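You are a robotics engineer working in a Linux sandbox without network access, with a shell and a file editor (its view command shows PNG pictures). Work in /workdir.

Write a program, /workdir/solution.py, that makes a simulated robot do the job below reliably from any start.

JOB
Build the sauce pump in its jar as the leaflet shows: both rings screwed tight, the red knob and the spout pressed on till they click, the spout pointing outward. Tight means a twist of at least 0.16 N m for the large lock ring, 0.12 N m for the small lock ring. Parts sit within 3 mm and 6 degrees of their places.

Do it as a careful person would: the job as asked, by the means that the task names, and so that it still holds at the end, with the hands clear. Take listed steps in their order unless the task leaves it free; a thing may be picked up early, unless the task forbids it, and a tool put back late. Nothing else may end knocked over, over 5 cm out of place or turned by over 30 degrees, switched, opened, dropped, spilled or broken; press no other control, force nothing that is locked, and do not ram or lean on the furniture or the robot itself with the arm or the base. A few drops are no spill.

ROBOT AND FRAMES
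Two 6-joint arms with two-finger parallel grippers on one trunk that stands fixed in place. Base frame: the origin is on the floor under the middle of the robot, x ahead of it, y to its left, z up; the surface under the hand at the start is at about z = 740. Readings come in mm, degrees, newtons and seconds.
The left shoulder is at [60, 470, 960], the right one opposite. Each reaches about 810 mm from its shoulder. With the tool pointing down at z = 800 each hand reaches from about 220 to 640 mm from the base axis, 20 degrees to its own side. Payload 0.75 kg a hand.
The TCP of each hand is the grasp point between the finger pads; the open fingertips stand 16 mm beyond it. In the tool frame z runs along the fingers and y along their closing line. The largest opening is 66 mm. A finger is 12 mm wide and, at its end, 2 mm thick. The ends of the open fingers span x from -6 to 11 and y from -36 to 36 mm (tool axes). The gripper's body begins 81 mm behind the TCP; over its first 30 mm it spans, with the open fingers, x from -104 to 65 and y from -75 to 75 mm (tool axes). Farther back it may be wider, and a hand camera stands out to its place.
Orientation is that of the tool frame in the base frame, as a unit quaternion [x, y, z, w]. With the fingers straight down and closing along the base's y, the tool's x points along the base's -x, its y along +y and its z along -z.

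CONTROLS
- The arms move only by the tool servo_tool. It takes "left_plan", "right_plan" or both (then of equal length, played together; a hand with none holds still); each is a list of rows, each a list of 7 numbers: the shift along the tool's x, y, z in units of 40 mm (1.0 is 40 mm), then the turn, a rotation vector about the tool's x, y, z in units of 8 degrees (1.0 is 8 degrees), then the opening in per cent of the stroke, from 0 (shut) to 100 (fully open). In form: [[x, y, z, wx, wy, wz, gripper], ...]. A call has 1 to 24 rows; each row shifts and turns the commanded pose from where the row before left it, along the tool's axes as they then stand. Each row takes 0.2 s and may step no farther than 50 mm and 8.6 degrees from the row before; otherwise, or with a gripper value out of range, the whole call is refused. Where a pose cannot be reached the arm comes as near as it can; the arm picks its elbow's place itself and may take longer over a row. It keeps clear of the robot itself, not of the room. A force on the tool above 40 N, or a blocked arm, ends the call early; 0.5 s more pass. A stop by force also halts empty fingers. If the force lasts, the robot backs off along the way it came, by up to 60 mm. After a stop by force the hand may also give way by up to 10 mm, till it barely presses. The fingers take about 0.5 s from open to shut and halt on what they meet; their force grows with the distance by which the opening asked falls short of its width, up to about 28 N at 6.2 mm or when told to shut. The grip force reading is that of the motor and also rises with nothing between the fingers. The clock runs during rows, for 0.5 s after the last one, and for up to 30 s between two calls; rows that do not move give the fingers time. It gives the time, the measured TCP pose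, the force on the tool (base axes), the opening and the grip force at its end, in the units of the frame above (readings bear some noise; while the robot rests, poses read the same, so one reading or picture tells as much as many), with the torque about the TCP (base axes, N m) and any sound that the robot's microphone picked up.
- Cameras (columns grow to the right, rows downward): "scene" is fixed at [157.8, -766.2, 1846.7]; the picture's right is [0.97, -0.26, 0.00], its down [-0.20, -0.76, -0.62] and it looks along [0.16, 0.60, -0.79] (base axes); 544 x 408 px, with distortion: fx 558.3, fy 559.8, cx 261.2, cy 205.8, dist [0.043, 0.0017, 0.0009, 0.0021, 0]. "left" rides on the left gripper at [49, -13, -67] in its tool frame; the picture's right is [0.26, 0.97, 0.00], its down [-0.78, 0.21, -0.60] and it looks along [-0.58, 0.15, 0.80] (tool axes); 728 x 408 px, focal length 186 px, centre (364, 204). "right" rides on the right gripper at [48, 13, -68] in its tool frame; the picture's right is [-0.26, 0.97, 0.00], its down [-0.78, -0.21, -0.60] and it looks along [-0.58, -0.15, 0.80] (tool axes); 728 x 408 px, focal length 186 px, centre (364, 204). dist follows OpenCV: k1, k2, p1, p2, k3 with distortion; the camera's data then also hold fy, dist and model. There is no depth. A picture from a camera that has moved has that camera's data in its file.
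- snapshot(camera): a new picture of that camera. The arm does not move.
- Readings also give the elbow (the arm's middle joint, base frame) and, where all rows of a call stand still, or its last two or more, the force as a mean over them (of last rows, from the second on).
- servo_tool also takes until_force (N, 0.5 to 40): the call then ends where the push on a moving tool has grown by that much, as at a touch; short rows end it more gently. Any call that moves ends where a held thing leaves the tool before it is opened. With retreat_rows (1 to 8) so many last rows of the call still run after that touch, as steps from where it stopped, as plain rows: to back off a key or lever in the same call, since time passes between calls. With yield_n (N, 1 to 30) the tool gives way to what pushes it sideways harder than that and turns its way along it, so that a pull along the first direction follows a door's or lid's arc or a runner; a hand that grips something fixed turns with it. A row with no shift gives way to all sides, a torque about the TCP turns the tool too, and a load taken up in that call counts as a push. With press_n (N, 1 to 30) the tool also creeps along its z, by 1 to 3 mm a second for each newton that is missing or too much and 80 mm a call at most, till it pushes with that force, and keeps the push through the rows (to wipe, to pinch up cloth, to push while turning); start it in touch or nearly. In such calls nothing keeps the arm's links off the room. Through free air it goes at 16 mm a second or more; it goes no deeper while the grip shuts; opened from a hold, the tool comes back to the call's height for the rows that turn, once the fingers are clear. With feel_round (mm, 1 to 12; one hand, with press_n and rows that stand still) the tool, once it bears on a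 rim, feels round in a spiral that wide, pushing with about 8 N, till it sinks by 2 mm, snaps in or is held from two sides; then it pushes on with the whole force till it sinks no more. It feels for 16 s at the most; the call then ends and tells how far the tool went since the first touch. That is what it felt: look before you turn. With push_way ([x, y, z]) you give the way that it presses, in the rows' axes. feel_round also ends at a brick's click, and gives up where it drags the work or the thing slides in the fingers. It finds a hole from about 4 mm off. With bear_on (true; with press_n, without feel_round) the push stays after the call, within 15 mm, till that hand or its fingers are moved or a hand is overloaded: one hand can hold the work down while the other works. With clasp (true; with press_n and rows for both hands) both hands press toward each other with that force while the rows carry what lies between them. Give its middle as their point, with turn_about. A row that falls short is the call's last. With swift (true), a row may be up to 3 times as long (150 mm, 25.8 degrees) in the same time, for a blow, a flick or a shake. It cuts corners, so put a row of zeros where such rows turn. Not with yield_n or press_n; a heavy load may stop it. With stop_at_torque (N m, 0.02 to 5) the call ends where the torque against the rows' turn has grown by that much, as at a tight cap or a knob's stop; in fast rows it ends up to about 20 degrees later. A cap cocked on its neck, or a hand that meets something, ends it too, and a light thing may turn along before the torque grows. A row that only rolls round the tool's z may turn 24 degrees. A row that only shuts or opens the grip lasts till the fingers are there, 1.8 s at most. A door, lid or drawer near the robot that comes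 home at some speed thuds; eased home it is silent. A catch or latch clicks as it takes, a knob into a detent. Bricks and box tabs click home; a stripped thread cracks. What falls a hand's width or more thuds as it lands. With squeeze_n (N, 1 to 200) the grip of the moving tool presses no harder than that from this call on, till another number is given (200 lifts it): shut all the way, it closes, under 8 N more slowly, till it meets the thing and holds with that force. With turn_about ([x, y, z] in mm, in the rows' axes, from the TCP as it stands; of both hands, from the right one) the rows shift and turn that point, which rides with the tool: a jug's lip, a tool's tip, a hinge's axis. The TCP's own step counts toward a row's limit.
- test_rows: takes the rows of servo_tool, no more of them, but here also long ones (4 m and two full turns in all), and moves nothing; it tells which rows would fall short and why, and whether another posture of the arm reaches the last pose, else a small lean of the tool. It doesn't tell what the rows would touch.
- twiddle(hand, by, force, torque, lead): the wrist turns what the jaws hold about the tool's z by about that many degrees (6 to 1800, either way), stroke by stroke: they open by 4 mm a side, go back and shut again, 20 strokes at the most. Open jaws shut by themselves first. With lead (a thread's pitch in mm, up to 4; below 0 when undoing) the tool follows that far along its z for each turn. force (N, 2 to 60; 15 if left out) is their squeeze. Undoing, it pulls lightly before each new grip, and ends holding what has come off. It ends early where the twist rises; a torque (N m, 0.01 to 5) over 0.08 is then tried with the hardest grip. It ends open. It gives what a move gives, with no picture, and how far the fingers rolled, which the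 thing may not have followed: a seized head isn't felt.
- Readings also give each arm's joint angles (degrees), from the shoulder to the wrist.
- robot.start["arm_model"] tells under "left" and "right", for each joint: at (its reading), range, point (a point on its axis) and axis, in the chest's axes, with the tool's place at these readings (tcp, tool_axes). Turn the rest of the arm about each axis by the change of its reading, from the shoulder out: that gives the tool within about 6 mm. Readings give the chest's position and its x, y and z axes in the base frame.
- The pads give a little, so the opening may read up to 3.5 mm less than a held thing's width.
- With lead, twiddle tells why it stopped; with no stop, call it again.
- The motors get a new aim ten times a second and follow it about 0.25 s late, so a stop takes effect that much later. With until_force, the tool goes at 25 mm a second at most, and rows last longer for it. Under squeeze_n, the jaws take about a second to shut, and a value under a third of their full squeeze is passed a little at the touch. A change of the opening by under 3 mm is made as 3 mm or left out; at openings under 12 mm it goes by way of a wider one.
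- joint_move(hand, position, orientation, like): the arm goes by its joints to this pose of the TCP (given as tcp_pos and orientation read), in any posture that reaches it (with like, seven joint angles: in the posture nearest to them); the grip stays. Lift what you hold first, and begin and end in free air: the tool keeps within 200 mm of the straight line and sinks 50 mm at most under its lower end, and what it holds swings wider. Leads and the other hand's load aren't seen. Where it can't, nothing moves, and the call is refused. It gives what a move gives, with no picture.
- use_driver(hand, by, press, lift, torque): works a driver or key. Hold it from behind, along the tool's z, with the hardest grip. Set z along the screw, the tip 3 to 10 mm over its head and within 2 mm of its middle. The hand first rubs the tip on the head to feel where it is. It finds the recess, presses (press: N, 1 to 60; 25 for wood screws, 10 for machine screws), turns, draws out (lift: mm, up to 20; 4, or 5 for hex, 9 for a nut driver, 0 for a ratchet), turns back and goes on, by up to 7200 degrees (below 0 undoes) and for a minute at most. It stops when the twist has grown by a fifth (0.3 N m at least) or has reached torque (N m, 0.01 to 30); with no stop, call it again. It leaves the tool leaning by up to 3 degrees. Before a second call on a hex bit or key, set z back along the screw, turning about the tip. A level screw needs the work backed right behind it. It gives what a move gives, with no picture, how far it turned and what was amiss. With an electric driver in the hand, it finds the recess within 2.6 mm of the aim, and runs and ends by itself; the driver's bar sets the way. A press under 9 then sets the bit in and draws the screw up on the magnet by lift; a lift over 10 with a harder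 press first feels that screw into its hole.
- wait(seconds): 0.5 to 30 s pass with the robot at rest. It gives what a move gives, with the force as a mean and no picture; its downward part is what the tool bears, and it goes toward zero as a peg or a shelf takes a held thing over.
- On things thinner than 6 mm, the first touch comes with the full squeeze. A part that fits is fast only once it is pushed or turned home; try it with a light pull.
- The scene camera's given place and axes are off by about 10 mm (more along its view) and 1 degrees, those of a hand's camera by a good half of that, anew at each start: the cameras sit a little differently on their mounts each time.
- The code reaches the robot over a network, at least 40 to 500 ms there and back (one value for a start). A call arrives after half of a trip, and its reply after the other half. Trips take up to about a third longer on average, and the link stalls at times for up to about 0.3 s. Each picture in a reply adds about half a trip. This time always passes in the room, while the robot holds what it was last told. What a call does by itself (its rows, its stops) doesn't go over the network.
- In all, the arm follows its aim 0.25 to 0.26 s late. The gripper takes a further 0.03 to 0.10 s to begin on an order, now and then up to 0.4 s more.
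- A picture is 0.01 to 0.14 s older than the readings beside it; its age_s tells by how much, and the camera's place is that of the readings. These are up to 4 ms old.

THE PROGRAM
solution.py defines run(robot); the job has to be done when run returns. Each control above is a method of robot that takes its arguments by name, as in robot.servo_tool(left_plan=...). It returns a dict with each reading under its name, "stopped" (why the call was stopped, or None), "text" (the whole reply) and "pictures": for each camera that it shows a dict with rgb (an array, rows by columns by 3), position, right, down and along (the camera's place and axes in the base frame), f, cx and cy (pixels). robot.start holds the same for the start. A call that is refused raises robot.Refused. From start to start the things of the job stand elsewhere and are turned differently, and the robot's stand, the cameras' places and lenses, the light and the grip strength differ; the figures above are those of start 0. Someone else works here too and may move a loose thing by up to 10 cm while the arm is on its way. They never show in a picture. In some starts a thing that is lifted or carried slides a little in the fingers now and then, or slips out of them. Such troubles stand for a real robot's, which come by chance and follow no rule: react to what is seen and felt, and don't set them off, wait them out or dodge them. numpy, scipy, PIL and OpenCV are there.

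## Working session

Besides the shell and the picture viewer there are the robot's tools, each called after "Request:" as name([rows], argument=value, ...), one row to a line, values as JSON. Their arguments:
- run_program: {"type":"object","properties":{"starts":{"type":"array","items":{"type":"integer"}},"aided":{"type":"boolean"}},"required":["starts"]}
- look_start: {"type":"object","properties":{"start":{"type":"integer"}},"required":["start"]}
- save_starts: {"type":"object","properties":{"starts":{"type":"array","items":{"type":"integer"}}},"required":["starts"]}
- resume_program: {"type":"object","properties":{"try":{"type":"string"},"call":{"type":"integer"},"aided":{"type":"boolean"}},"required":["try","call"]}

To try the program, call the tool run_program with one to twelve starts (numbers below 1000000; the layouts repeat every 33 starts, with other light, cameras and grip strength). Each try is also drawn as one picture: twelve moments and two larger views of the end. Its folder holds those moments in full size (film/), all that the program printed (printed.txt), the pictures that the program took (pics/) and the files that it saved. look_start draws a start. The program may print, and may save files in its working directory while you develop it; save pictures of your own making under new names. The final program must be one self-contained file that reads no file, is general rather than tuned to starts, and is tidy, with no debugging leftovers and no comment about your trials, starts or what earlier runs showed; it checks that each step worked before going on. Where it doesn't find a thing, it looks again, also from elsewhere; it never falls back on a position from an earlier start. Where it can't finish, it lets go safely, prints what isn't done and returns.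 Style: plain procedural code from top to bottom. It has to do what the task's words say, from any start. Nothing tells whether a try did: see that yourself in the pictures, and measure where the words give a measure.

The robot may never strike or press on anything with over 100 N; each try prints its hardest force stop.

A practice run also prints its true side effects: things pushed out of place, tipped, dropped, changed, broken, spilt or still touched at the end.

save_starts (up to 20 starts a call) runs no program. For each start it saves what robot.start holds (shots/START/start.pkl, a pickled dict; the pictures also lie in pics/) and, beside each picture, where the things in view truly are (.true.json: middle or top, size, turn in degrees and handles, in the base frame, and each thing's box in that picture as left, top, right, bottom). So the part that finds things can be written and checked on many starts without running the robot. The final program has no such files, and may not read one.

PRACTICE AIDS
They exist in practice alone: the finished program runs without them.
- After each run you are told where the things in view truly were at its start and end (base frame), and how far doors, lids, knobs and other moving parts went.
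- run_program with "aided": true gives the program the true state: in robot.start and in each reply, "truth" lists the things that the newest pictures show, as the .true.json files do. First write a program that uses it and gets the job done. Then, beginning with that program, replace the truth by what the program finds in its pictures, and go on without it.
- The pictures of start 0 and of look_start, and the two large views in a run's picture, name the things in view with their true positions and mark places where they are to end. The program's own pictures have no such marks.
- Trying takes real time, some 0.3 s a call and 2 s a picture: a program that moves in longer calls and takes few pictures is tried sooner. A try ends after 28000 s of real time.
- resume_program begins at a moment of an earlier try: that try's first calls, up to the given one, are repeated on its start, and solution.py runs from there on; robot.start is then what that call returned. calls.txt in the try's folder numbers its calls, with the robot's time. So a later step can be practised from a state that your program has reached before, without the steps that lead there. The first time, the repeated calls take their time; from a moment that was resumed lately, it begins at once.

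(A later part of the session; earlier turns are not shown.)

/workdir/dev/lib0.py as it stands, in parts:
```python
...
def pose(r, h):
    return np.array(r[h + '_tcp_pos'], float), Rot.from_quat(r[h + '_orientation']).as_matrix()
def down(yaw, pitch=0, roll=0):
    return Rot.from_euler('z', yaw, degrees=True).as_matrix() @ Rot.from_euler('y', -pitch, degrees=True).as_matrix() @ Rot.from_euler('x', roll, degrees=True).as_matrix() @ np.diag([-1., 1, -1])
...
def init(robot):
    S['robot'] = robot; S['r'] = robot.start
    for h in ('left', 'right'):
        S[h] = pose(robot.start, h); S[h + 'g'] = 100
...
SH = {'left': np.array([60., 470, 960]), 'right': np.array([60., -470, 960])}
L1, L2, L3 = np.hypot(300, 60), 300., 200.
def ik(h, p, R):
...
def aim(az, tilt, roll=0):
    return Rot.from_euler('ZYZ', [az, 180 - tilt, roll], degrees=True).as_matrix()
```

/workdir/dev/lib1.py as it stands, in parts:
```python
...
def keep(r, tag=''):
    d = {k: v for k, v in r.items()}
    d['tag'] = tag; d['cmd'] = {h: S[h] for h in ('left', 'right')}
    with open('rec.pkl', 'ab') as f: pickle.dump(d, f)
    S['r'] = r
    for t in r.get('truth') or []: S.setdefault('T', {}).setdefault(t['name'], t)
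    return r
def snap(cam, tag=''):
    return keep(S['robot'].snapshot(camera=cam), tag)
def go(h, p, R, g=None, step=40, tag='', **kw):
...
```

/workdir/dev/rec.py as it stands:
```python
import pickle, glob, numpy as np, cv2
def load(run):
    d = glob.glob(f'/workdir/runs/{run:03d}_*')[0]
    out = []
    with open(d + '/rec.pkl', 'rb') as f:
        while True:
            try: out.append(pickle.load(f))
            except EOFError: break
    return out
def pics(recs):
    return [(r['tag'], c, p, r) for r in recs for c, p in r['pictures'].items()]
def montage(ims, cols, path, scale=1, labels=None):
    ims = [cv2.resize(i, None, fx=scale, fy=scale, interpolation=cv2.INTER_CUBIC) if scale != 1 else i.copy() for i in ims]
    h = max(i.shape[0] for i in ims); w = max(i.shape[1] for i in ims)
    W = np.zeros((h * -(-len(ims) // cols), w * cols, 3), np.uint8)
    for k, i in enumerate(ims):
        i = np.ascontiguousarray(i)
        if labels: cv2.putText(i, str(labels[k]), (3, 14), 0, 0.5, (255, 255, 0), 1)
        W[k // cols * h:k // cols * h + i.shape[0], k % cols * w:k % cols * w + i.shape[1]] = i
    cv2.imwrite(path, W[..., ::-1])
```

View /workdir/tmp/a.png

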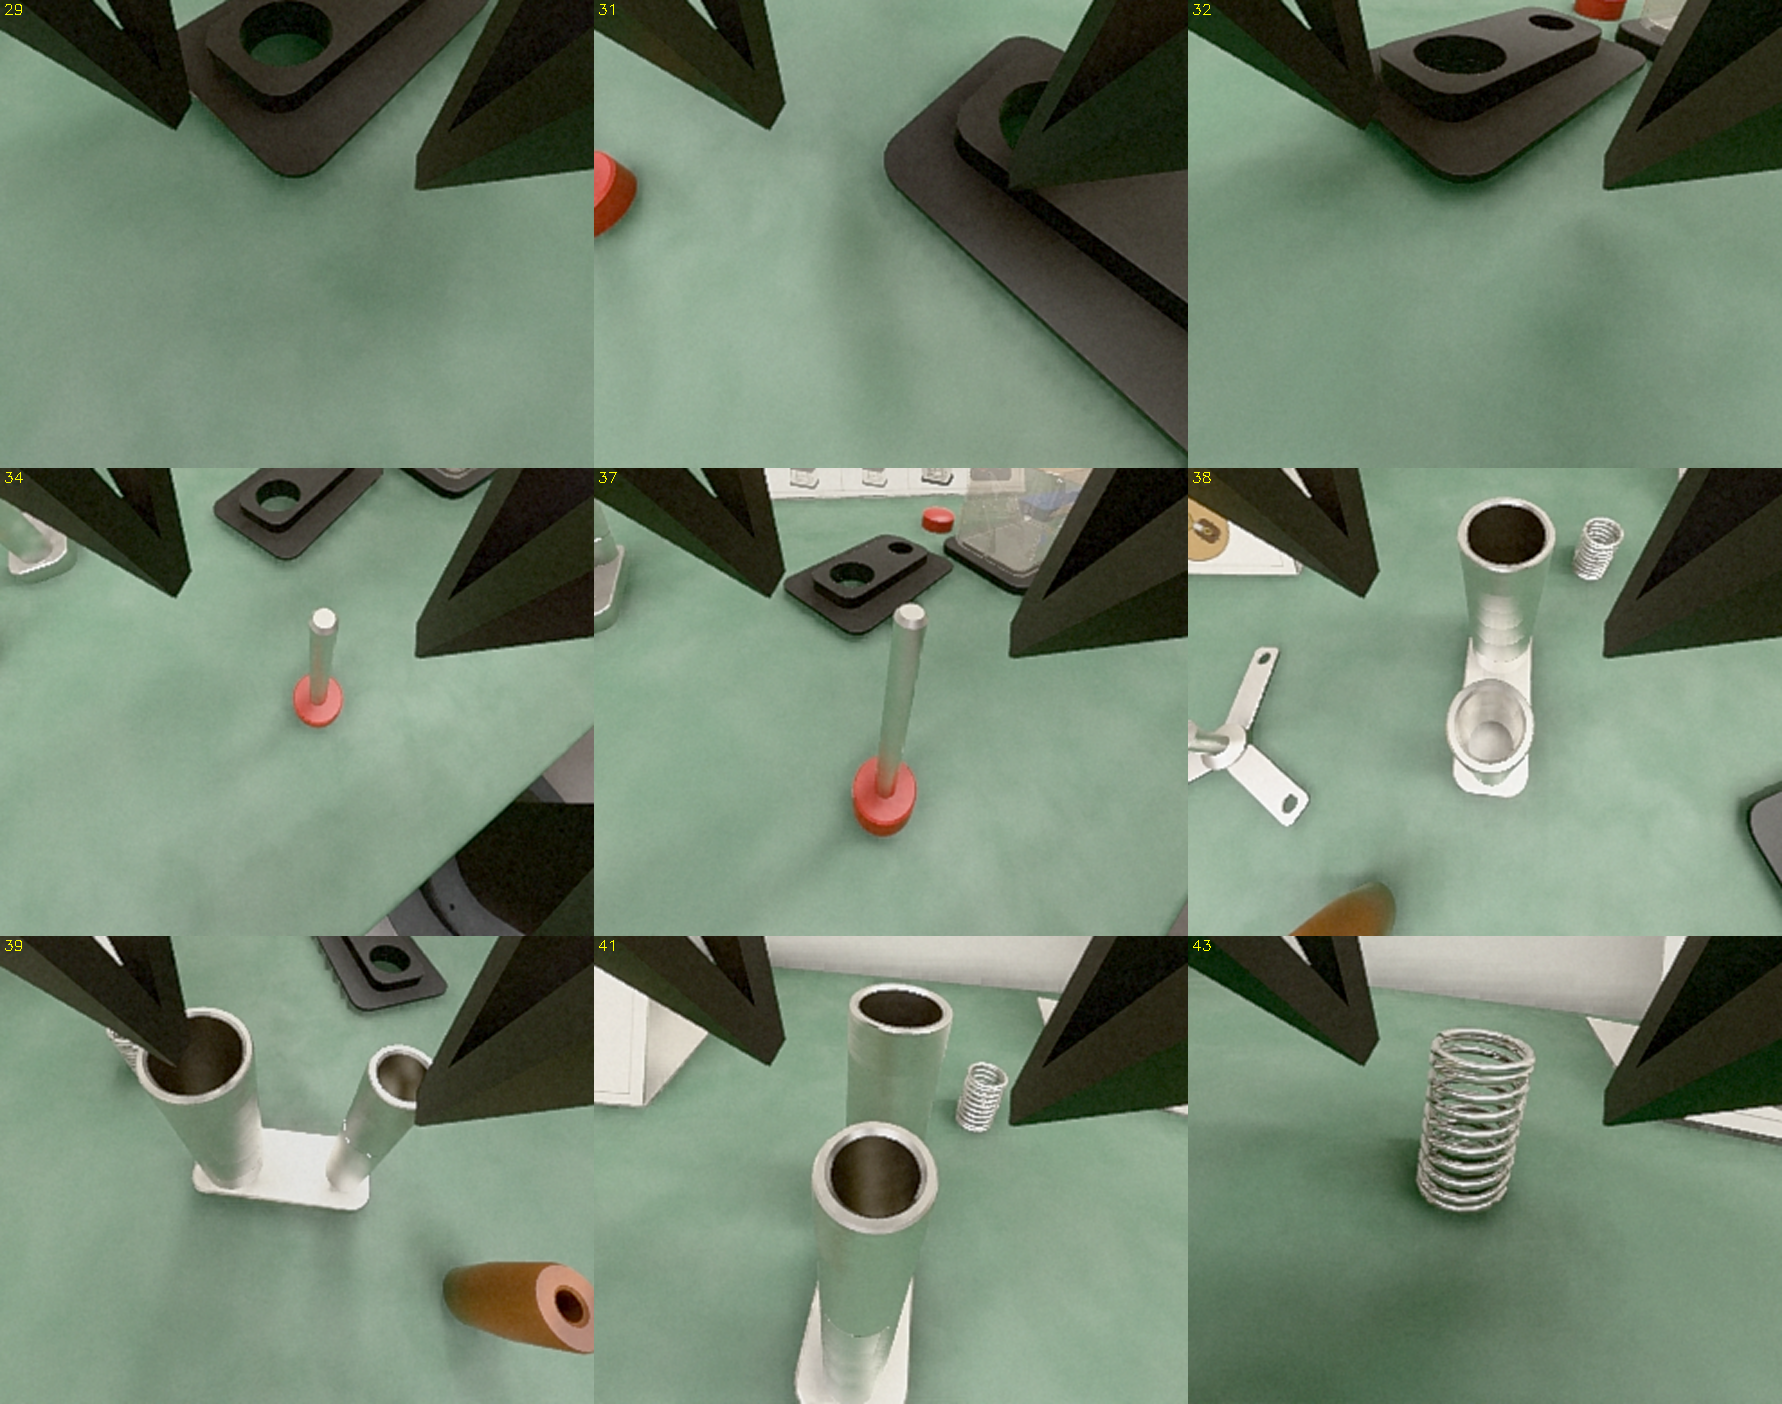

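View /workdir/tmp/b.png

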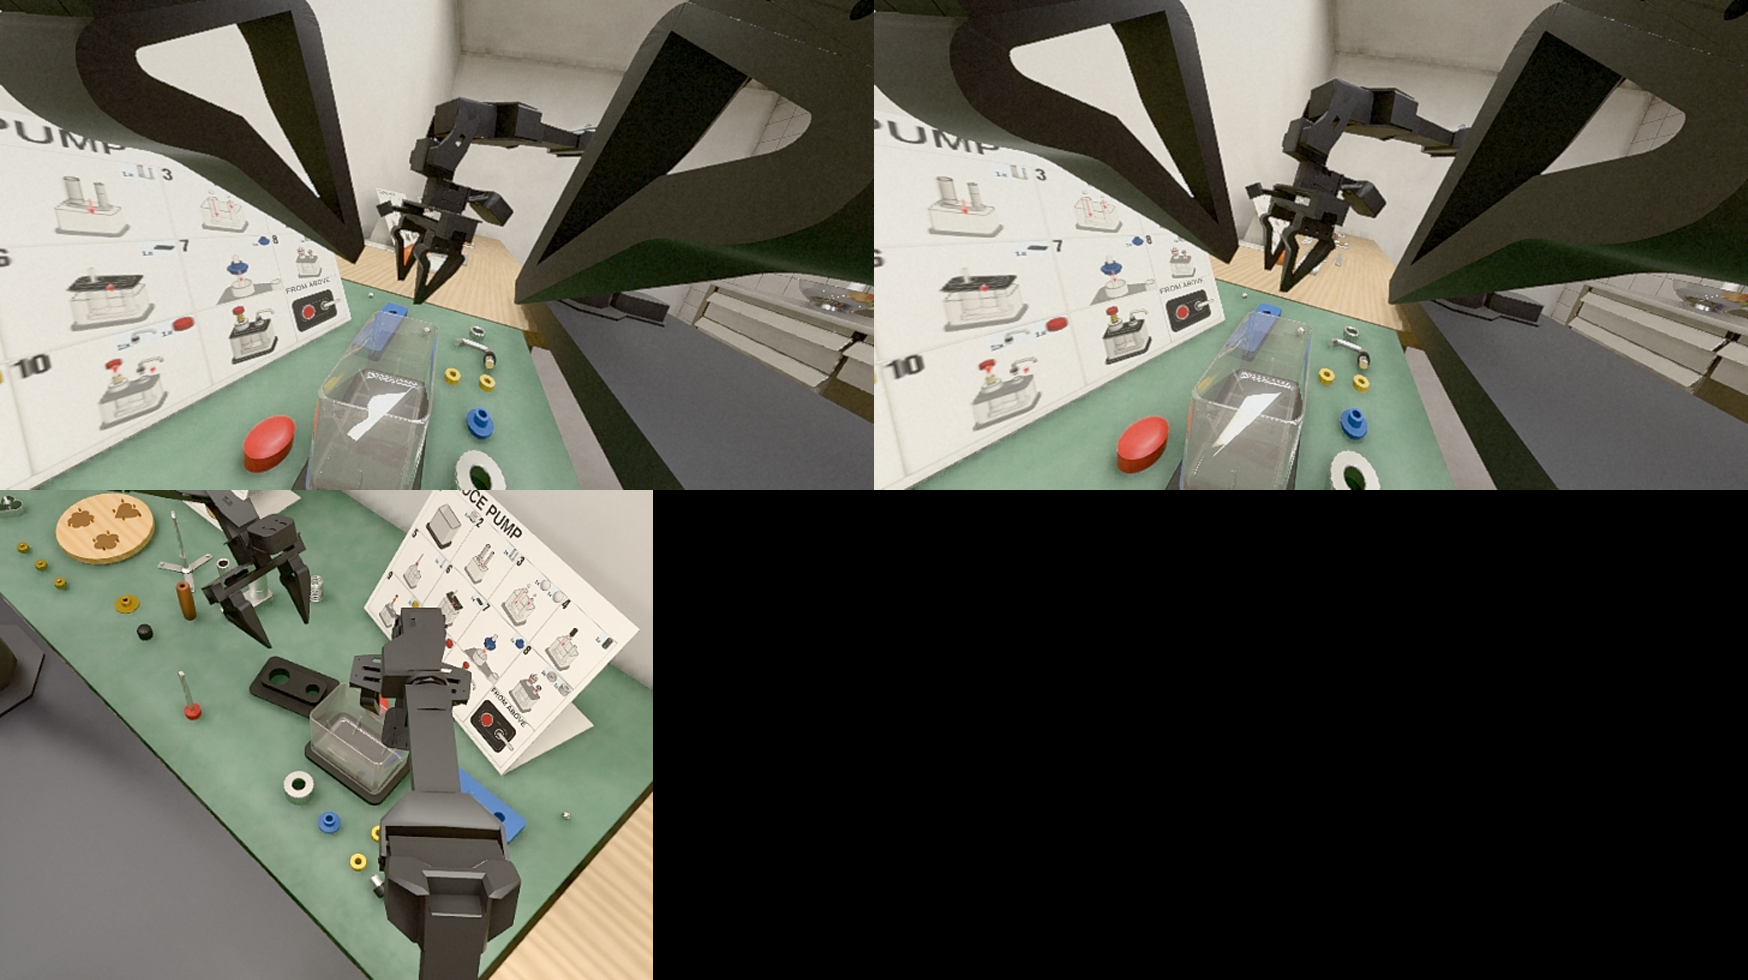

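```bash
cd /workdir
cat > tmp/t.py <<'EOF'
import sys; sys.path.insert(0,'dev')
from rec import *
R=load(6)
P=pics(R)
print(P[25][3]['truth'][:3]); print(P[25][2].keys()); print(P[25][3].keys())
print([r['text'].split('\n')[-3:] for r in R if 'out of reach' in r['text']][0])
for r in R:
    for t in r.get('truth') or []:
        if t['name'] in ('pump lid','pump body'): print(r['clock'],t['name'][-4:],t['centre'][:2],end='; ')
EOF
python3 tmp/t.py; ls runs/006*/pics | head -12
```

```text
[{'name': 'pump jar', 'centre': [433.0, -37.0, 796.0], 'size': [160.0, 110.0, 112.0], 'yaw': -84.0, 'tilt': 0, 'foot_top_z': [740.0, 852.0]}, {'name': 'pump body', 'centre': [531.0, 350.0, 806.0], 'size': [104.0, 42.0, 132.0], 'yaw': 176.0, 'tilt': 0, 'foot_top_z': [740.0, 872.0]}, {'name': 'large valve ball', 'centre': [423.0, -250.0, 749.0], 'size': [19.0, 19.0, 19.0], 'yaw': -121.0, 'tilt': 0, 'foot_top_z': [740.0, 759.0]}]
dict_keys(['position', 'right', 'down', 'along', 'f', 'cx', 'cy', 'age_s', 'rgb'])
dict_keys(['stopped', 'text', 'taken', 'truth', 'pictures', 'tag', 'cmd'])
["right joints allow a turn about the tool's z of: [350.0, 0.0]", 'chest position: [-0.1, 0.1, 960.0]', 'chest axes: [[1.0, 0.0, 0.0], [0.0, 1.0, 0.0], [0.0, 0.0, 1.0]]']
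0.0 body [531.0, 350.0]; 0.0  lid [394.0, 179.0]; 2.6 body [531.0, 350.0]; 2.6  lid [394.0, 179.0]; 4.1 body [531.0, 350.0]; 4.1  lid [394.0, 179.0]; 6.1 body [531.0, 350.0]; 6.1  lid [394.0, 179.0]; 7.8 body [531.0, 350.0]; 7.8  lid [394.0, 179.0]; 000_left.json
000_left.png
000_right.json
000_right.png
000_scene.json
000_scene.png
006_right.json
006_right.png
009_right.json
009_right.png
012_right.json
012_right.pngTraceback (most recent call last):
  File "/workdir/tmp/t.py", line 9, in <module>
    if t['name'] in ('pump lid','pump body'): print(r['clock'],t['name'][-4:],t['centre'][:2],end='; ')
                                                    ~^^^^^^^^^
KeyError: 'clock'
```

```bash
cd /workdir; cat > dev/e3.py <<'EOF'
exec(open('/workdir/dev/lib1.py').read())
def run(robot):
    init(robot); keep(robot.start, 'start')
    rng = np.random.default_rng(int(robot.start['left_tcp_pos'][0]))
    for h, sg in (('right', -1), ('left', 1)):
        o = 'left' if h == 'right' else 'right'
        go(o, [300, -sg * 480, 1000], down(0))
        k = 0
        while k < 30:
            az = rng.uniform(-5, 65); rad = rng.uniform(280, 590); z = rng.uniform(915, 1010)
            p = SH[h] + [rad * np.cos(np.radians(az)), -sg * rad * np.sin(np.radians(az)), z - 960]
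            tilt = 0 if k % 3 else rng.uniform(10, 35)
            R = aim(-sg * az, tilt, 0) @ Rot.from_euler('z', rng.uniform(-50, 50) - sg * az * .7, degrees=True).as_matrix()
            q = ik(h, p, R)
            if p[0] > 520 or p[0] < 260 or q is None or q[1] > 590 or q[0][5] < 25: continue
            k += 1
            go(h, p, R, tag='rand'); snap(h, 'rand')
        p = np.array([360, sg * 60, 930.]); R = down(-sg * 20)
        go(h, p + [0, 0, 30], R); go(h, p, R, tag='fine'); snap(h, 'fine')
        for ax in range(3):
            for d in (2, 4, 8, 6, 4, 0, -4):
                go(h, p + np.eye(3)[ax] * d, R, tag='fine'); snap(h, 'fine')
EOF
cp dev/e3.py solution.py
```

```text
(no output)
```

Request:
run_program(starts=[26,0], aided=true)

```text
start 26: the program ran to its end; ended at 264 s after 212 calls; force stops 0; side effects: none; picture: runs/007_start26/film.png
truly, at the start (base frame, mm): pump jar middle [429.0, -35.0, 796.0], turned -88.0 degrees; pump body middle [531.0, 350.0, 806.0], turned 176.0 degrees; large valve ball middle [423.0, -250.0, 749.0], turned -121.0 degrees; small valve ball middle [587.0, -332.0, 747.0], turned 11.0 degrees; pump spring middle [636.0, 275.0, 762.0], turned -116.0 degrees; piston rod middle [294.0, 226.0, 798.0], turned 113.0 degrees; pump lid middle [394.0, 179.0, 751.0], turned -75.0 degrees; guide bush middle [317.0, -88.0, 751.0], turned 3.0 degrees; portion collar middle [359.0, -155.0, 745.0], turned 158.0 degrees; portion collar middle [303.0, -164.0, 745.0], turned -92.0 degrees; large lock ring middle [322.0, -14.0, 754.0], turned 107.0 degrees; small lock ring middle [318.0, -301.0, 747.0], turned 91.0 degrees; plunger knob middle [527.0, 9.0, 751.0], turned -99.0 degrees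; pump spout middle [326.0, -232.0, 751.0], turned -7.0 degrees; drying block middle [505.0, -220.0, 750.0], turned -90.0 degrees; sauce pump leaflet middle [720.0, -40.0, 873.0], turned -104.0 degrees
truly, at the end (base frame, mm): pump jar middle [429.0, -35.0, 796.0], turned -88.0 degrees; pump body middle [531.0, 350.0, 806.0], turned 176.0 degrees; large valve ball middle [423.0, -250.0, 749.0], turned -121.0 degrees; small valve ball middle [587.0, -332.0, 747.0], turned 11.0 degrees; pump spring middle [636.0, 275.0, 762.0], turned -116.0 degrees; piston rod middle [294.0, 226.0, 798.0], turned 113.0 degrees; pump lid middle [394.0, 179.0, 751.0], turned -75.0 degrees; guide bush middle [317.0, -88.0, 751.0], turned 3.0 degrees; portion collar middle [359.0, -155.0, 745.0], turned 158.0 degrees; portion collar middle [303.0, -164.0, 745.0], turned -92.0 degrees; large lock ring middle [322.0, -14.0, 754.0], turned 107.0 degrees; small lock ring middle [318.0, -301.0, 747.0], turned 91.0 degrees; plunger knob middle [527.0, 9.0, 751.0], turned -99.0 degrees; pump spout middle [326.0, -232.0, 751.0], turned -7.0 degrees; drying block middle [505.0, -220.0, 750.0], turned -90.0 degrees; sauce pump leaflet middle [720.0, -40.0, 873.0], turned -104.0 degrees

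start 0: the program ran to its end; ended at 177 s after 212 calls; force stops 0; side effects: none; picture: runs/007_start0/film.png
truly, at the start (base frame, mm): pump jar middle [326.0, 63.0, 796.0], turned -179.0 degrees; pump body middle [553.0, 246.0, 806.0], turned -177.0 degrees; large valve ball middle [491.0, -47.0, 749.0], turned -145.0 degrees; small valve ball middle [345.0, -59.0, 747.0], turned 137.0 degrees; pump spring middle [559.0, 462.0, 762.0], turned -37.0 degrees; piston rod middle [482.0, 350.0, 798.0], turned 99.0 degrees; pump lid middle [322.0, 214.0, 751.0], turned -93.0 degrees; guide bush middle [326.0, 357.0, 751.0], turned -18.0 degrees; portion collar middle [317.0, -120.0, 745.0], turned -129.0 degrees; portion collar middle [259.0, -238.0, 745.0], turned 151.0 degrees; large lock ring middle [582.0, -180.0, 754.0], turned -37.0 degrees; small lock ring middle [380.0, -142.0, 747.0], turned -59.0 degrees; plunger knob middle [594.0, -111.0, 751.0], turned 93.0 degrees; pump spout middle [529.0, -1.0, 751.0], turned 6.0 degrees; drying block middle [505.0, -170.0, 750.0], turned -90.0 degrees; wooden grip middle [430.0, 460.0, 780.0], turned 90.0 degrees
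truly, at the end (base frame, mm): pump jar middle [326.0, 63.0, 796.0], turned -179.0 degrees; pump body middle [553.0, 246.0, 806.0], turned -177.0 degrees; large valve ball middle [491.0, -47.0, 749.0], turned -145.0 degrees; small valve ball middle [345.0, -59.0, 747.0], turned 137.0 degrees; pump spring middle [559.0, 462.0, 762.0], turned -37.0 degrees; piston rod middle [482.0, 350.0, 798.0], turned 99.0 degrees; pump lid middle [322.0, 214.0, 751.0], turned -93.0 degrees; guide bush middle [326.0, 357.0, 751.0], turned -18.0 degrees; portion collar middle [317.0, -120.0, 745.0], turned -129.0 degrees; portion collar middle [259.0, -238.0, 745.0], turned 151.0 degrees; large lock ring middle [582.0, -180.0, 754.0], turned -37.0 degrees; small lock ring middle [380.0, -142.0, 747.0], turned -59.0 degrees; plunger knob middle [594.0, -111.0, 751.0], turned 93.0 degrees; pump spout middle [529.0, -1.0, 751.0], turned 6.0 degrees; drying block middle [505.0, -170.0, 750.0], turned -90.0 degrees; drip tray middle [490.0, -685.0, 750.0], turned -90.0 degrees
```

```bash
cd /workdir; ls runs; grep fine runs/007*/log.txt | cut -c6-120 | head -23
```

```text
003_start4
004_start26
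005_start26
006_start26
007_start0
007_start26
007_start0/log.txt:fine right cmd [360. -60. 930.] err [ 3.3 -0.5  5.1] [ 0.1  -0.56 -0.3 ] F [1.0, 0.9, 1.4] w 65.
007_start0/log.txt:fine right cmd [362. -60. 930.] err [ 1.4 -0.8  3.6] [-0.01 -0.58 -0.19] F [-0.6, -1.1, 1.5] w 6
007_start0/log.txt:fine right cmd [364. -60. 930.] err [ 0.5 -1.  -0.2] [-0.3  -0.29 -0.19] F [-4.0, -5.0, -1.4] w 
007_start0/log.txt:fine right cmd [368. -60. 930.] err [ 0.2 -0.4  0.7] [-0.17 -0.38 -0.19] F [-3.3, -5.5, -1.1] w 
007_start0/log.txt:fine right cmd [366. -60. 930.] err [ 2.3 -0.3  0.8] [-0.17 -0.38 -0.19] F [0.0, -0.1, 0.5] w 65
007_start0/log.txt:fine right cmd [364. -60. 930.] err [ 3.9 -0.1  0.7] [-0.17 -0.38 -0.08] F [0.8, 0.9, 1.2] w 65.
007_start0/log.txt:fine right cmd [360. -60. 930.] err [ 2.5  0.2 -3.9] [-0.81 -0.03 -0.08] F [1.1, 4.5, 1.3] w 65.
007_start0/log.txt:fine right cmd [356. -60. 930.] err [ 3.2 -0.8 -9.4] [-1.21  0.25 -0.19] F [3.6, 5.0, 0.8] w 65.
007_start0/log.txt:fine right cmd [360. -58. 930.] err [ 0.1 -1.3 -6.4] [-0.83  0.09 -0.19] F [-1.8, -3.9, -1.2] w 
007_start0/log.txt:fine right cmd [360. -56. 930.] err [ 1.2 -1.9 -3.1] [-0.56 -0.1  -0.19] F [-3.0, -3.7, -2.2] w 
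007_start0/log.txt:fine right cmd [360. -52. 930.] err [ 1.3 -1.5  0.3] [-0.17 -0.38 -0.08] F [-4.0, -5.6, -0.4] w 
007_start0/log.txt:fine right cmd [360. -54. 930.] err [1.2 0.6 0.2] [-0.17 -0.38 -0.08] F [1.8, 2.1, 0.7] w 65.9 N
007_start0/log.txt:fine right cmd [360. -56. 930.] err [ 0.7  1.4 -1.9] [-0.41 -0.31 -0.08] F [1.3, 3.5, 1.7] w 65.
007_start0/log.txt:fine right cmd [360. -60. 930.] err [ 0.1  0.3 -9.3] [-1.23  0.37 -0.19] F [3.4, 4.8, 0.3] w 65.
007_start0/log.txt:fine right cmd [360. -64. 930.] err [ -0.4   0.6 -11. ] [-1.23  0.37 -0.19] F [4.2, 5.6, -0.1] w
007_start0/log.txt:fine right cmd [360. -60. 932.] err [ 0.6 -2.1 -8.4] [-0.96  0.18 -0.19] F [-0.9, -1.2, -1.9] w 
007_start0/log.txt:fine right cmd [360. -60. 934.] err [ 0.4 -2.3 -9.3] [-1.1   0.27 -0.19] F [-0.9, -1.5, -2.0] w 
007_start0/log.txt:fine right cmd [360. -60. 938.] err [ 1.1 -1.7 -8.9] [-0.96  0.18 -0.19] F [-1.3, -2.2, -1.8] w 
007_start0/log.txt:fine right cmd [360. -60. 936.] err [ 1.1 -1.7 -6.7] [-0.96  0.18 -0.19] F [0.1, 0.1, -1.3] w 65
007_start0/log.txt:fine right cmd [360. -60. 934.] err [ 1.5 -1.2 -4.6] [-0.83  0.09 -0.19] F [0.9, 1.0, 0.6] w 65.
007_start0/log.txt:fine right cmd [360. -60. 930.] err [ 2.1  0.  -2.2] [-0.56 -0.1  -0.19] F [2.7, 3.3, -0.1] w 65
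007_start0/log.txt:fine right cmd [360. -60. 926.] err [ 1.9 -0.2 -1.2] [-0.43 -0.19 -0.19] F [1.0, 3.0, 1.7] w 65.
007_start0/log.txt:fine left cmd [360.  60. 930.] err [ 2.7 -0.6  5.6] [-0.44 -0.5   0.08] F [0.4, -1.5, 2.5] w 65.
```

```bash
cd /workdir; cat > dev/rec.py <<'EOF'
import pickle, glob, numpy as np, cv2
def rundir(run, start=None):
    return sorted(glob.glob(f'/workdir/runs/{run:03d}_start{"*" if start is None else start}'))[0]
def load(run, start=None):
    out = []
    with open(rundir(run, start) + '/rec.pkl', 'rb') as f:
        while True:
            try: out.append(pickle.load(f))
            except EOFError: break
    return out
def pics(recs):
    return [(r['tag'], c, p, r) for r in recs for c, p in r['pictures'].items()]
def montage(ims, cols, path, scale=1, labels=None):
    ims = [cv2.resize(i, None, fx=scale, fy=scale, interpolation=cv2.INTER_CUBIC) if scale != 1 else i.copy() for i in ims]
    h = max(i.shape[0] for i in ims); w = max(i.shape[1] for i in ims)
    W = np.zeros((h * -(-len(ims) // cols), w * cols, 3), np.uint8)
    for k, i in enumerate(ims):
        i = np.ascontiguousarray(i)
        if labels: cv2.putText(i, str(labels[k]), (3, 14), 0, 0.5, (255, 255, 0), 1)
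        W[k // cols * h:k // cols * h + i.shape[0], k % cols * w:k % cols * w + i.shape[1]] = i
    cv2.imwrite(path, W[..., ::-1])
EOF
cat > tmp/t.py <<'EOF'
import sys; sys.path.insert(0,'dev')
from rec import *
exec(open('dev/lib0.py').read())
R=load(7,0)
J=[0,1,3,4,5,6]
for h in ['right']:
    prev=None;n=0
    for i,r in enumerate(R):
        if r['tag'] in('rand','fine') and 'clock' in r and h in R[i+1]['pictures']:
            qc=ik(h,*r['cmd'][h])[0][J]; qr=np.array(r[h+'_joint angles'])[J]; qi=ik(h,*pose(r,h))[0][J]
            n+=1
            if prev is not None and (n<14 or n>30): print(r['tag'],'dq',np.round(qc-prev,2),'err',np.round(qr-qc,2))
            prev=qc
# mount
for h in ['left','right']:
    M=[]
    for s in range(33):
        d=pickle.load(open(f'shots/{s}/start.pkl','rb')); p,Q=pose(d,h); c=d['pictures'][h]
        M.append(np.r_[Q.T@(c['position']-p),Q.T@c['right'],Q.T@c['down'],Q.T@c['along']])
    M=np.array(M); print(h,np.round(M.mean(0),4).tolist(),M.std(0).round(3))
EOF
python3 tmp/t.py
```

```text
rand dq [ -1.03   1.98  -8.47   0.    25.91 -86.3 ] err [-0.6  -0.19  0.56  0.8  -0.47 -0.38]
rand dq [  3.18  11.18 -16.45  -0.     5.27  55.48] err [-0.38 -0.47  1.01  0.5  -0.34 -0.65]
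rand dq [ 16.1  -24.32  41.14   0.   -40.18 -39.44] err [ 0.11  0.65 -0.33 -0.3   0.14  0.69]
rand dq [ 18.4   30.32 -51.12   0.    44.16  67.45] err [ 0.12 -0.67  0.89 -0.4  -0.42  0.14]
rand dq [-40.77 -23.62  35.12  -0.   -11.49 -85.02] err [-0.01  0.35  0.37  0.5  -0.23  0.17]
rand dq [ 26.53 -15.67  10.78   0.    -7.29  99.79] err [-0.05  0.22 -0.1   0.4   0.16 -0.32]
rand dq [-19.33  24.4  -23.36  -0.    11.14 -37.28] err [-0.01 -0.78  1.06  0.6  -0.49  0.15]
rand dq [  3.29 -21.78  16.09   0.     5.69  10.75] err [-0.2   0.7  -0.63  0.5  -0.37 -0.5 ]
rand dq [ 10.79  -4.44  21.28  -0.   -37.11 -40.85] err [-0.09  0.44 -0.41 -0.1   0.24  0.55]
rand dq [  2.18  26.28 -36.37   0.    30.36   1.86] err [-0.27 -0.54  0.76  0.   -0.52 -0.01]
rand dq [24.8   9.62 -9.27  0.   -0.35  3.54] err [ 0.04 -0.26  0.33 -0.3  -0.37  0.25]
rand dq [-60.62 -17.64  19.18  -0.   -13.51 -35.35] err [-0.44  0.18  0.25  0.7   0.24 -0.6 ]
fine dq [ -3.32  21.67 -19.72  -0.    -1.95 -16.39] err [-0.21 -0.13 -0.73 -0.4   0.45  0.09]
fine dq [-0.18  0.27 -0.46 -0.    0.19 -0.18] err [-0.03 -0.19 -0.27 -0.4   0.16  0.17]
fine dq [-0.18  0.27 -0.46  0.    0.19 -0.18] err [ 0.06  0.04  0.09 -0.4  -0.03  0.26]
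fine dq [-0.36  0.54 -0.94  0.    0.4  -0.36] err [ 0.11 -0.01 -0.07 -0.4   0.07  0.31]
fine dq [ 0.18 -0.27  0.47 -0.   -0.2   0.18] err [-0.06  0.27 -0.54 -0.4   0.27  0.14]
fine dq [ 0.18 -0.27  0.47  0.   -0.2   0.18] err [-0.24  0.54 -1.01 -0.4   0.47 -0.04]
fine dq [ 0.36 -0.53  0.92 -0.   -0.38  0.36] err [-0.11  1.07 -1.03 -0.4   0.55 -0.01]
fine dq [ 0.37 -0.52  0.9   0.   -0.37  0.37] err [-0.17  1.6  -0.92 -0.4   0.43  0.03]
fine dq [-0.23  0.88 -1.52  0.    0.63 -0.23] err [ 0.06  0.71  0.1  -0.4  -0.11  0.26]
fine dq [ 0.13  0.37 -0.63 -0.    0.27  0.13] err [-0.07  0.34  0.13 -0.4  -0.07  0.13]
fine dq [ 0.26  0.74 -1.29  0.    0.54  0.26] err [-0.03 -0.1   0.12 -0.4  -0.12  0.07]
fine dq [-0.13 -0.37  0.65 -0.   -0.27 -0.13] err [ 0.1   0.37 -0.53 -0.4   0.16  0.2 ]
fine dq [-0.13 -0.37  0.64  0.   -0.27 -0.13] err [ 0.23  0.74 -0.77 -0.4   0.33  0.33]
fine dq [-0.26 -0.73  1.25  0.   -0.53 -0.26] err [ 0.19  1.47 -0.63 -0.4   0.25  0.39]
fine dq [-0.27 -0.71  1.22  0.   -0.51 -0.27] err [ 0.26  1.59 -0.55 -0.4   0.26  0.46]
fine dq [ 0.27  0.64 -1.48  0.    0.84  0.27] err [-0.01  0.85  0.23 -0.4  -0.08  0.19]
fine dq [ 0.   -0.07 -0.26 -0.    0.34  0.  ] err [-0.01  0.92  0.4  -0.4  -0.21  0.19]
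fine dq [ 0.   -0.14 -0.54  0.    0.67  0.  ] err [-0.01  1.06  0.03 -0.4  -0.09  0.19]
fine dq [ 0.    0.07  0.27 -0.   -0.34 -0.  ] err [-0.01  0.99 -0.24 -0.4   0.25  0.19]
fine dq [ 0.    0.07  0.27  0.   -0.34  0.  ] err [-0.01  0.92 -0.5  -0.4   0.49  0.19]
fine dq [ 0.    0.15  0.52 -0.   -0.67  0.  ] err [-0.01  0.77 -0.73 -0.4   0.45  0.19]
fine dq [ 0.    0.16  0.51  0.   -0.66  0.  ] err [-0.01  0.62 -0.73 -0.4   0.42  0.19]
left [47.4923, -12.5985, -68.7321, 0.2565, 0.9665, 0.0, -0.7758, 0.2059, -0.5965, -0.5765, 0.153, 0.8026] [0.27 0.19 0.23 0.   0.   0.   0.   0.   0.   0.   0.   0.  ]
right [47.3366, 12.5163, -68.8848, -0.2565, 0.9666, 0.0006, -0.7759, -0.2055, -0.5964, -0.5764, -0.1534, 0.8027] [0.4  0.43 0.21 0.   0.   0.   0.   0.   0.   0.   0.   0.  ]
```

```bash
cd /workdir; cat > dev/ba.py <<'EOF'
import sys; sys.path.insert(0,'/workdir/dev')
from rec import *
import scipy.sparse as sp, scipy.sparse.linalg as spl, time
from scipy.spatial.transform import Rotation as Rot
np.set_printoptions(precision=2, suppress=True, linewidth=200)
def skew(v):
    o=np.zeros(v.shape[:-1]+(3,3)); o[...,0,1]=-v[...,2];o[...,0,2]=v[...,1];o[...,1,0]=v[...,2];o[...,1,2]=-v[...,0];o[...,2,0]=-v[...,1];o[...,2,1]=v[...,0]; return o
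def main(run,start):
    R=load(run,start); V=[]
    for i,r in enumerate(R):
        for c,p in r['pictures'].items():
            if c!='scene' and i>0: V.append(dict(h=c,tag=r['tag'],p=np.array(p['position']),R=Rot.from_matrix(np.c_[p['right'],p['down'],p['along']]).as_matrix(),rgb=p['rgb'],prev={k:v for k,v in R[i-1].items() if k!='truth'}))
    f=185.9
    sift=cv2.SIFT_create(1500,contrastThreshold=0.02)
    for h in ('left','right'):
        G=np.array([v['rgb'].max(2) for v in V if v['h']==h and v['tag']=='rand'])
        m=cv2.erode((np.percentile(G,80,axis=0)>90).astype(np.uint8),np.ones((9,9)))
        for v in V:
            if v['h']==h:
                k,d=sift.detectAndCompute(cv2.cvtColor(v['rgb'],cv2.COLOR_RGB2GRAY),m)
                v['uv']=np.array([a.pt for a in k])-0.25; v['d']=np.sqrt(d/d.sum(1,keepdims=True))
                x=np.c_[(v['uv']+.5-[364,204])/f,np.ones(len(k))]; v['x']=x; v['ray']=(x/np.linalg.norm(x,axis=1,keepdims=True))@v['R'].T
    off=np.cumsum([0]+[len(v['uv']) for v in V]); par=np.arange(off[-1])
    def find(a):
        while par[a]!=a: par[a]=par[par[a]]; a=par[a]
        return a
    tot=0
    for i,a in enumerate(V):
        dist=[np.linalg.norm(a['p']-b['p'])+300*np.linalg.norm(a['R'][:,2]-b['R'][:,2])+(1e9 if j==i else 0) for j,b in enumerate(V)]
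        js=[j for j in np.argsort(dist) if V[j]['tag']=='rand'][:12]+[j for j in np.argsort(dist) if V[j]['h']!=a['h']][:3]+([i-1] if a['tag']=='fine' else [])
        for j in js:
            b=V[j]; Sm=a['d']@b['d'].T; bj=Sm.argmax(1); s1=Sm.max(1); mut=Sm.argmax(0)[bj]==np.arange(len(bj))
            Sm[np.arange(len(bj)),bj]=0; s2=Sm.max(1)
            ok=np.where(mut&((1-s1)<0.6*(1-s2)))[0]
            if len(ok)<20: continue
            E,m=cv2.findEssentialMat(a['x'][ok,:2],b['x'][bj[ok],:2],np.eye(3),cv2.RANSAC,0.999,1.0/f)
            if m is None or m.sum()<15: continue
            for k in ok[m.ravel()>0]: par[find(off[i]+k)]=find(off[j]+bj[k]); tot+=1
    root=np.array([find(k) for k in range(off[-1])]); cam=np.repeat(np.arange(len(V)),np.diff(off)); X=np.vstack([v['x'][:,:2] for v in V]); ray=np.vstack([v['ray'] for v in V])
    C=np.array([v['p'] for v in V]); Rs=np.array([v['R'] for v in V])
    order=np.argsort(root); pts=[];obs=[]
    for g in np.split(order,np.where(np.diff(root[order]))[0]+1):
        if len(g)<3 or len(set(cam[g]))<len(g): continue
        d=ray[g]; Pm=np.eye(3)-d[:,:,None]*d[:,None,:]; A=Pm.sum(0)
        if np.linalg.eigvalsh(A)[0]<0.01: continue
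        P=np.linalg.solve(A,(Pm@C[cam[g]][:,:,None]).sum(0)[:,0])
        e=P-C[cam[g]]; n=np.linalg.norm(e,axis=1)
        if n.min()<100 or ((e*d).sum(1)/n).min()<0.995: continue
        obs+=[(k,len(pts)) for k in g]; pts.append(P)
    obs=np.array(obs); P=np.array(pts); ci=cam[obs[:,0]]; pi=obs[:,1]; x=X[obs[:,0]]
    print('matches',tot,'points',len(P),'obs',len(obs),'min per cam',np.bincount(ci).min())
    C0=C.copy(); R0=Rs.copy(); n=len(V); N=len(obs); fs=np.zeros(2); hi=np.array([v['h']=='right' for v in V]).astype(int)[ci]
    for it in range(25):
        e=P[pi]-C[ci]; y=np.einsum('nji,nj->ni',Rs[ci],e); u=y[:,:2]/y[:,2:]; res=f*(u*(1+fs[hi,None])-x)
        D=np.zeros((N,2,3)); D[:,0,0]=D[:,1,1]=f/y[:,2]; D[:,:,2]=-f*u/y[:,2:]
        JP=D@Rs[ci].transpose(0,2,1); JC=np.concatenate([-JP,JP@skew(e)],2)
        s=max(0.4,8*0.7**it); w=1/np.sqrt(1+(res**2).sum(1)/s**2)/0.3
        rows=np.repeat(np.arange(2*N),10); cols=np.c_[ci[:,None]*6+np.arange(6),6*n+hi,6*n+2+pi[:,None]*3+np.arange(3)]
        Jm=sp.csr_matrix(((np.concatenate([JC,f*u[:,:,None],JP],2)*w[:,None,None]).ravel(),(rows,np.repeat(cols,2,0).ravel())),shape=(2*N,6*n+2+3*len(P)))
        pw=np.r_[np.tile([1/20]*3+[1/0.2]*3,n),10,10,np.full(3*len(P),1e-3)]**2
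        pr=np.r_[np.c_[C-C0,Rot.from_matrix(Rs@R0.transpose(0,2,1)).as_rotvec()].ravel(),fs,np.zeros(3*len(P))]
        H=(Jm.T@Jm+sp.diags(pw)).tocsr(); g=Jm.T@(res*w[:,None]).ravel()+pw*pr; m=6*n+2
        B=H[:m,m:]; Dp=H[m:,m:].tobsr((3,3)); Di=sp.bsr_matrix((np.linalg.inv(Dp.data),Dp.indices,Dp.indptr)).tocsr()
        BD=B@Di; dc=-np.linalg.solve((H[:m,:m]-BD@B.T).toarray(),g[:m]-BD@g[m:]); dp=-Di@(g[m:]+B.T@dc)
        fs+=dc[-2:]; dc=dc[:-2].reshape(n,6); C+=dc[:,:3]; Rs=Rot.from_rotvec(dc[:,3:]).as_matrix()@Rs; P+=dp.reshape(-1,3)
    print('median res',np.median(np.linalg.norm(res,axis=1)),'fs',fs*100,'%')
    for v,c,r,k in zip(V,C,Rs,np.bincount(ci[np.linalg.norm(res,axis=1)<1])): v['pt']=c; v['Rt']=r; v['n']=k; [v.pop(a) for a in('d','x','ray','uv')]
    pickle.dump((V,P,R[0]['truth'],R[0]['arm_model']),open(f'/workdir/tmp/ba_{run}_{start}.pkl','wb'))
if __name__=='__main__': main(int(sys.argv[1]),int(sys.argv[2]))
EOF
time python3 dev/ba.py 7 26; python3 dev/ba.py 7 0
cat > tmp/t.py <<'EOF'
import sys; sys.path.insert(0,'dev')
from ba import *
for s in (26,0):
  V,P,T,A=pickle.load(open(f'tmp/ba_7_{s}.pkl','rb'))
  for h in('right','left'):
    for tag in ('rand','fine'):
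        W=[v for v in V if v['h']==h and v['tag']==tag]
        E=np.array([np.r_[v['pt']-v['p'],Rot.from_matrix(v['Rt']@v['R'].T).as_rotvec(degrees=True)] for v in W])
        print(s,h,tag,E.mean(0),E.std(0),np.median([v['n'] for v in W]))
        if s==26 and h=='right' and tag=='fine': print(E[:15])
EOF
python3 tmp/t.py
```

```text
matches 67305 points 1619 obs 11760 min per cam 25
median res 0.2211714263795776 fs [0.09 0.05] %
matches 104643 points 1636 obs 14612 min per cam 38
median res 0.193178980081898 fs [-0.02 -0.01] %
26 right rand [-0.07 -0.67  2.01  1.27 -2.24 -1.98] [3.39 2.2  1.52 1.01 0.65 0.28] 67.0
26 right fine [-5.57  0.52  0.89  2.17 -1.48 -2.15] [0.16 0.2  0.19 0.03 0.03 0.02] 86.0
[[-5.7   0.58  0.59  2.19 -1.45 -2.16]
 [-5.48  0.23  0.54  2.24 -1.45 -2.12]
 [-5.54  0.48  0.78  2.18 -1.46 -2.13]
 [-5.6   0.58  0.73  2.16 -1.48 -2.14]
 [-5.39  0.77  0.91  2.17 -1.46 -2.15]
 [-5.57  0.75  0.88  2.15 -1.46 -2.15]
 [-5.68  0.55  0.94  2.16 -1.5  -2.14]
 [-5.53  0.43  1.22  2.14 -1.5  -2.15]
 [-5.55  0.31  1.01  2.16 -1.47 -2.16]
 [-5.88  0.51  0.93  2.18 -1.48 -2.17]
 [-5.66  0.78  0.83  2.19 -1.44 -2.19]
 [-5.69  0.66  0.8   2.2  -1.44 -2.16]
 [-5.59  0.64  1.01  2.17 -1.45 -2.19]
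 [-5.58  0.51  1.01  2.17 -1.49 -2.17]
 [-5.46  0.85  1.3   2.11 -1.47 -2.17]]
26 left rand [-0.09 -0.88 -1.93  1.98  2.42  1.68] [3.39 1.75 1.73 0.69 0.73 0.23] 88.5
26 left fine [ 5.79  1.6  -1.    3.01  0.97  1.96] [0.17 0.12 0.09 0.01 0.02 0.02] 143.0
0 right rand [-2.18  0.98 -2.48 -3.03 -0.59  1.84] [1.37 2.42 1.61 0.47 0.95 0.31] 67.0
0 right fine [-4.9   3.11 -3.16 -2.52 -1.89  1.33] [0.2  0.18 0.36 0.01 0.06 0.03] 96.5
0 left rand [ 2.76  0.3   3.12 -2.12  0.71  2.88] [3.54 4.67 1.87 0.24 0.8  0.27] 128.5
0 left fine [ 4.11 -4.86  2.29 -1.95  1.25  2.85] [0.18 0.15 0.17 0.02 0.03 0.03] 212.5
real	2m9.661s
user	3m21.600s
sys	0m1.884s
```

```bash
cd /workdir; cat > dev/fitkin.py <<'EOF'
import sys; sys.path.insert(0,'/workdir/dev')
from ba import *
from scipy.optimize import least_squares
exec(open('/workdir/dev/lib0.py').read())
MP={'left':np.array([47.45,-12.55,-68.8]),'right':np.array([47.45,12.55,-68.8])}
MR={h:Rot.from_matrix(np.array([[s*0.2565,0.9665,0],[-0.7758,s*0.2058,-0.5965],[-0.5765,s*0.153,0.8026]]).T).as_matrix() for h,s in(('left',1),('right',-1))}
def rv(v): return Rot.from_rotvec(v).as_matrix()
def frames(h,p,R):
    q=np.radians(ik(h,p,R)[0]); sg=-1 if h=='left' else 1
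    az=sg*q[0]; y=np.array([-np.sin(az),np.cos(az),0]); r=np.array([np.cos(az),np.sin(az),0]); z=np.array([0,0,1.])
    up=q[1]+np.arctan2(60,300); el=SH[h]+L1*(np.sin(up)*r+np.cos(up)*z); w=p-200*R[:,2]; fo=(w-el)/300
    y5=np.cross(fo,R[:,2]); y5/=np.linalg.norm(y5)
    return np.array([SH[h],SH[h],el,w,w,w]),np.array([z,y,y,fo,y5,R[:,2]])
def design(v,sag=True):
    h=v['h']; R=v['R']@MR[h].T; p=v['p']-R@MP[h]; O,A=frames(h,p,R)
    cols=[np.r_[np.cross(a,v['p']-o),a]*np.pi/180 for o,a in zip(O,A)]
    com=[(O[2]+O[1])/2,(O[2]+O[3])/2,O[3]+100*R[:,2]-15*R[:,0]]; ms=[0.8,0.8,1.0]
    tq=lambda j,k:sum(m*np.cross(c-O[j],[0,0,-9.81e-3])@A[j] for c,m in zip(com[k:],ms[k:]))
    t=[tq(1,0),tq(2,1),tq(3,2),tq(4,2)]
    cols+=[cols[j+1]*t[j] for j in range(4)]
    cols+=[np.r_[R[:,i],0,0,0] for i in range(3)]+[np.r_[0,0,0,R[:,i]]*np.pi/180 for i in range(3)]
    return np.array(cols).T,t
if __name__=='__main__':
  for s in (26,0):
    V,P,T,A=pickle.load(open(f'/workdir/tmp/ba_7_{s}.pkl','rb'))
    V=[v for i,v in enumerate(V) if v['tag']=='rand' or i%4==0]
    for usesag in (0,1):
        M=[];Y=[]
        for v in V:
            D,t=design(v); D[:,6:10]*=usesag; Z=np.zeros_like(D)
            G=np.zeros((6,7)); G[:3,:3]=np.eye(3); G[:3,3:6]=-skew(v['p']-[400,0,740])*np.pi/180; G[3:,3:6]=np.eye(3)*np.pi/180; G[:3,6]=(v['p']-[400,0,740])/100
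            W=np.diag([1/.3]*3+[57.3/.05]*3)
            M.append(W@np.c_[(np.c_[D,Z] if v['h']=='left' else np.c_[Z,D]),G]); Y.append(W@np.r_[v['pt']-v['p'],Rot.from_matrix(v['Rt']@v['R'].T).as_rotvec()])
        M=np.vstack(M);Y=np.concatenate(Y)
        pr=np.r_[np.tile([3]*6+[1]*4+[5]*3+[.6]*3,2),20,20,20,5,5,5,3]
        x=np.linalg.solve(M.T@M+np.diag(1/pr**2),M.T@Y); res=(Y-M@x).reshape(-1,6)*([.3]*3+[.05]*3)
        print(s,'sag',usesag,'res',res.std(0)); print(' L',x[:16]); print(' R',x[16:32]); print(' G',x[32:])
EOF
python3 dev/fitkin.py
```

```text
26 sag 0 res [0.71 0.71 0.86 0.07 0.15 0.09]
 L [ 1.09  0.13  0.18  1.26  2.88 -1.4   0.    0.    0.    0.    0.71 -1.18  1.64 -0.05 -0.24 -0.04]
 R [ 1.55 -0.04 -0.01 -0.35 -3.48  3.15  0.    0.    0.    0.    2.34 -6.86 -0.2  -0.06  0.51  0.22]
 G [ -1.59 -10.19   2.72  -0.26   0.35  -0.39  -0.43]
26 sag 1 res [0.71 0.74 0.87 0.06 0.14 0.09]
 L [ 1.07  0.16 -0.1   1.24  2.92 -1.39 -0.01  0.07  0.24 -0.17  0.56 -1.21  1.45 -0.03 -0.27 -0.04]
 R [ 1.56 -0.35 -0.09 -0.42 -3.27  3.19  0.03  0.01  0.45 -0.02  2.2  -6.79 -0.09 -0.06  0.46  0.22]
 G [-1.54 -9.75  2.09 -0.21  0.37 -0.37 -0.42]
0 sag 0 res [0.53 0.53 0.53 0.06 0.08 0.05]
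 L [ 0.1   0.14 -0.43 -1.2  -0.59 -1.81  0.    0.    0.    0.   -8.26 -2.44 -4.9   0.6   0.4  -0.02]
 R [ 0.61 -0.16 -0.   -3.28  0.43  0.49  0.    0.    0.    0.    4.07  1.51 -0.75  0.16  0.31  0.01]
 G [-3.11  6.09 -5.62 -0.15  0.27  0.71  0.6 ]
0 sag 1 res [0.52 0.52 0.53 0.05 0.08 0.05]
 L [ 0.11  0.15 -0.22 -1.22 -0.66 -1.81  0.   -0.04 -0.3   0.03 -8.17 -2.42 -4.88  0.59  0.43 -0.02]
 R [ 0.62 -0.07 -0.55 -3.29  0.44  0.48 -0.01  0.14  0.49 -0.05  3.89  1.53 -0.7   0.15  0.26  0.01]
 G [-3.12  6.03 -5.3  -0.15  0.26  0.7   0.6 ]
```

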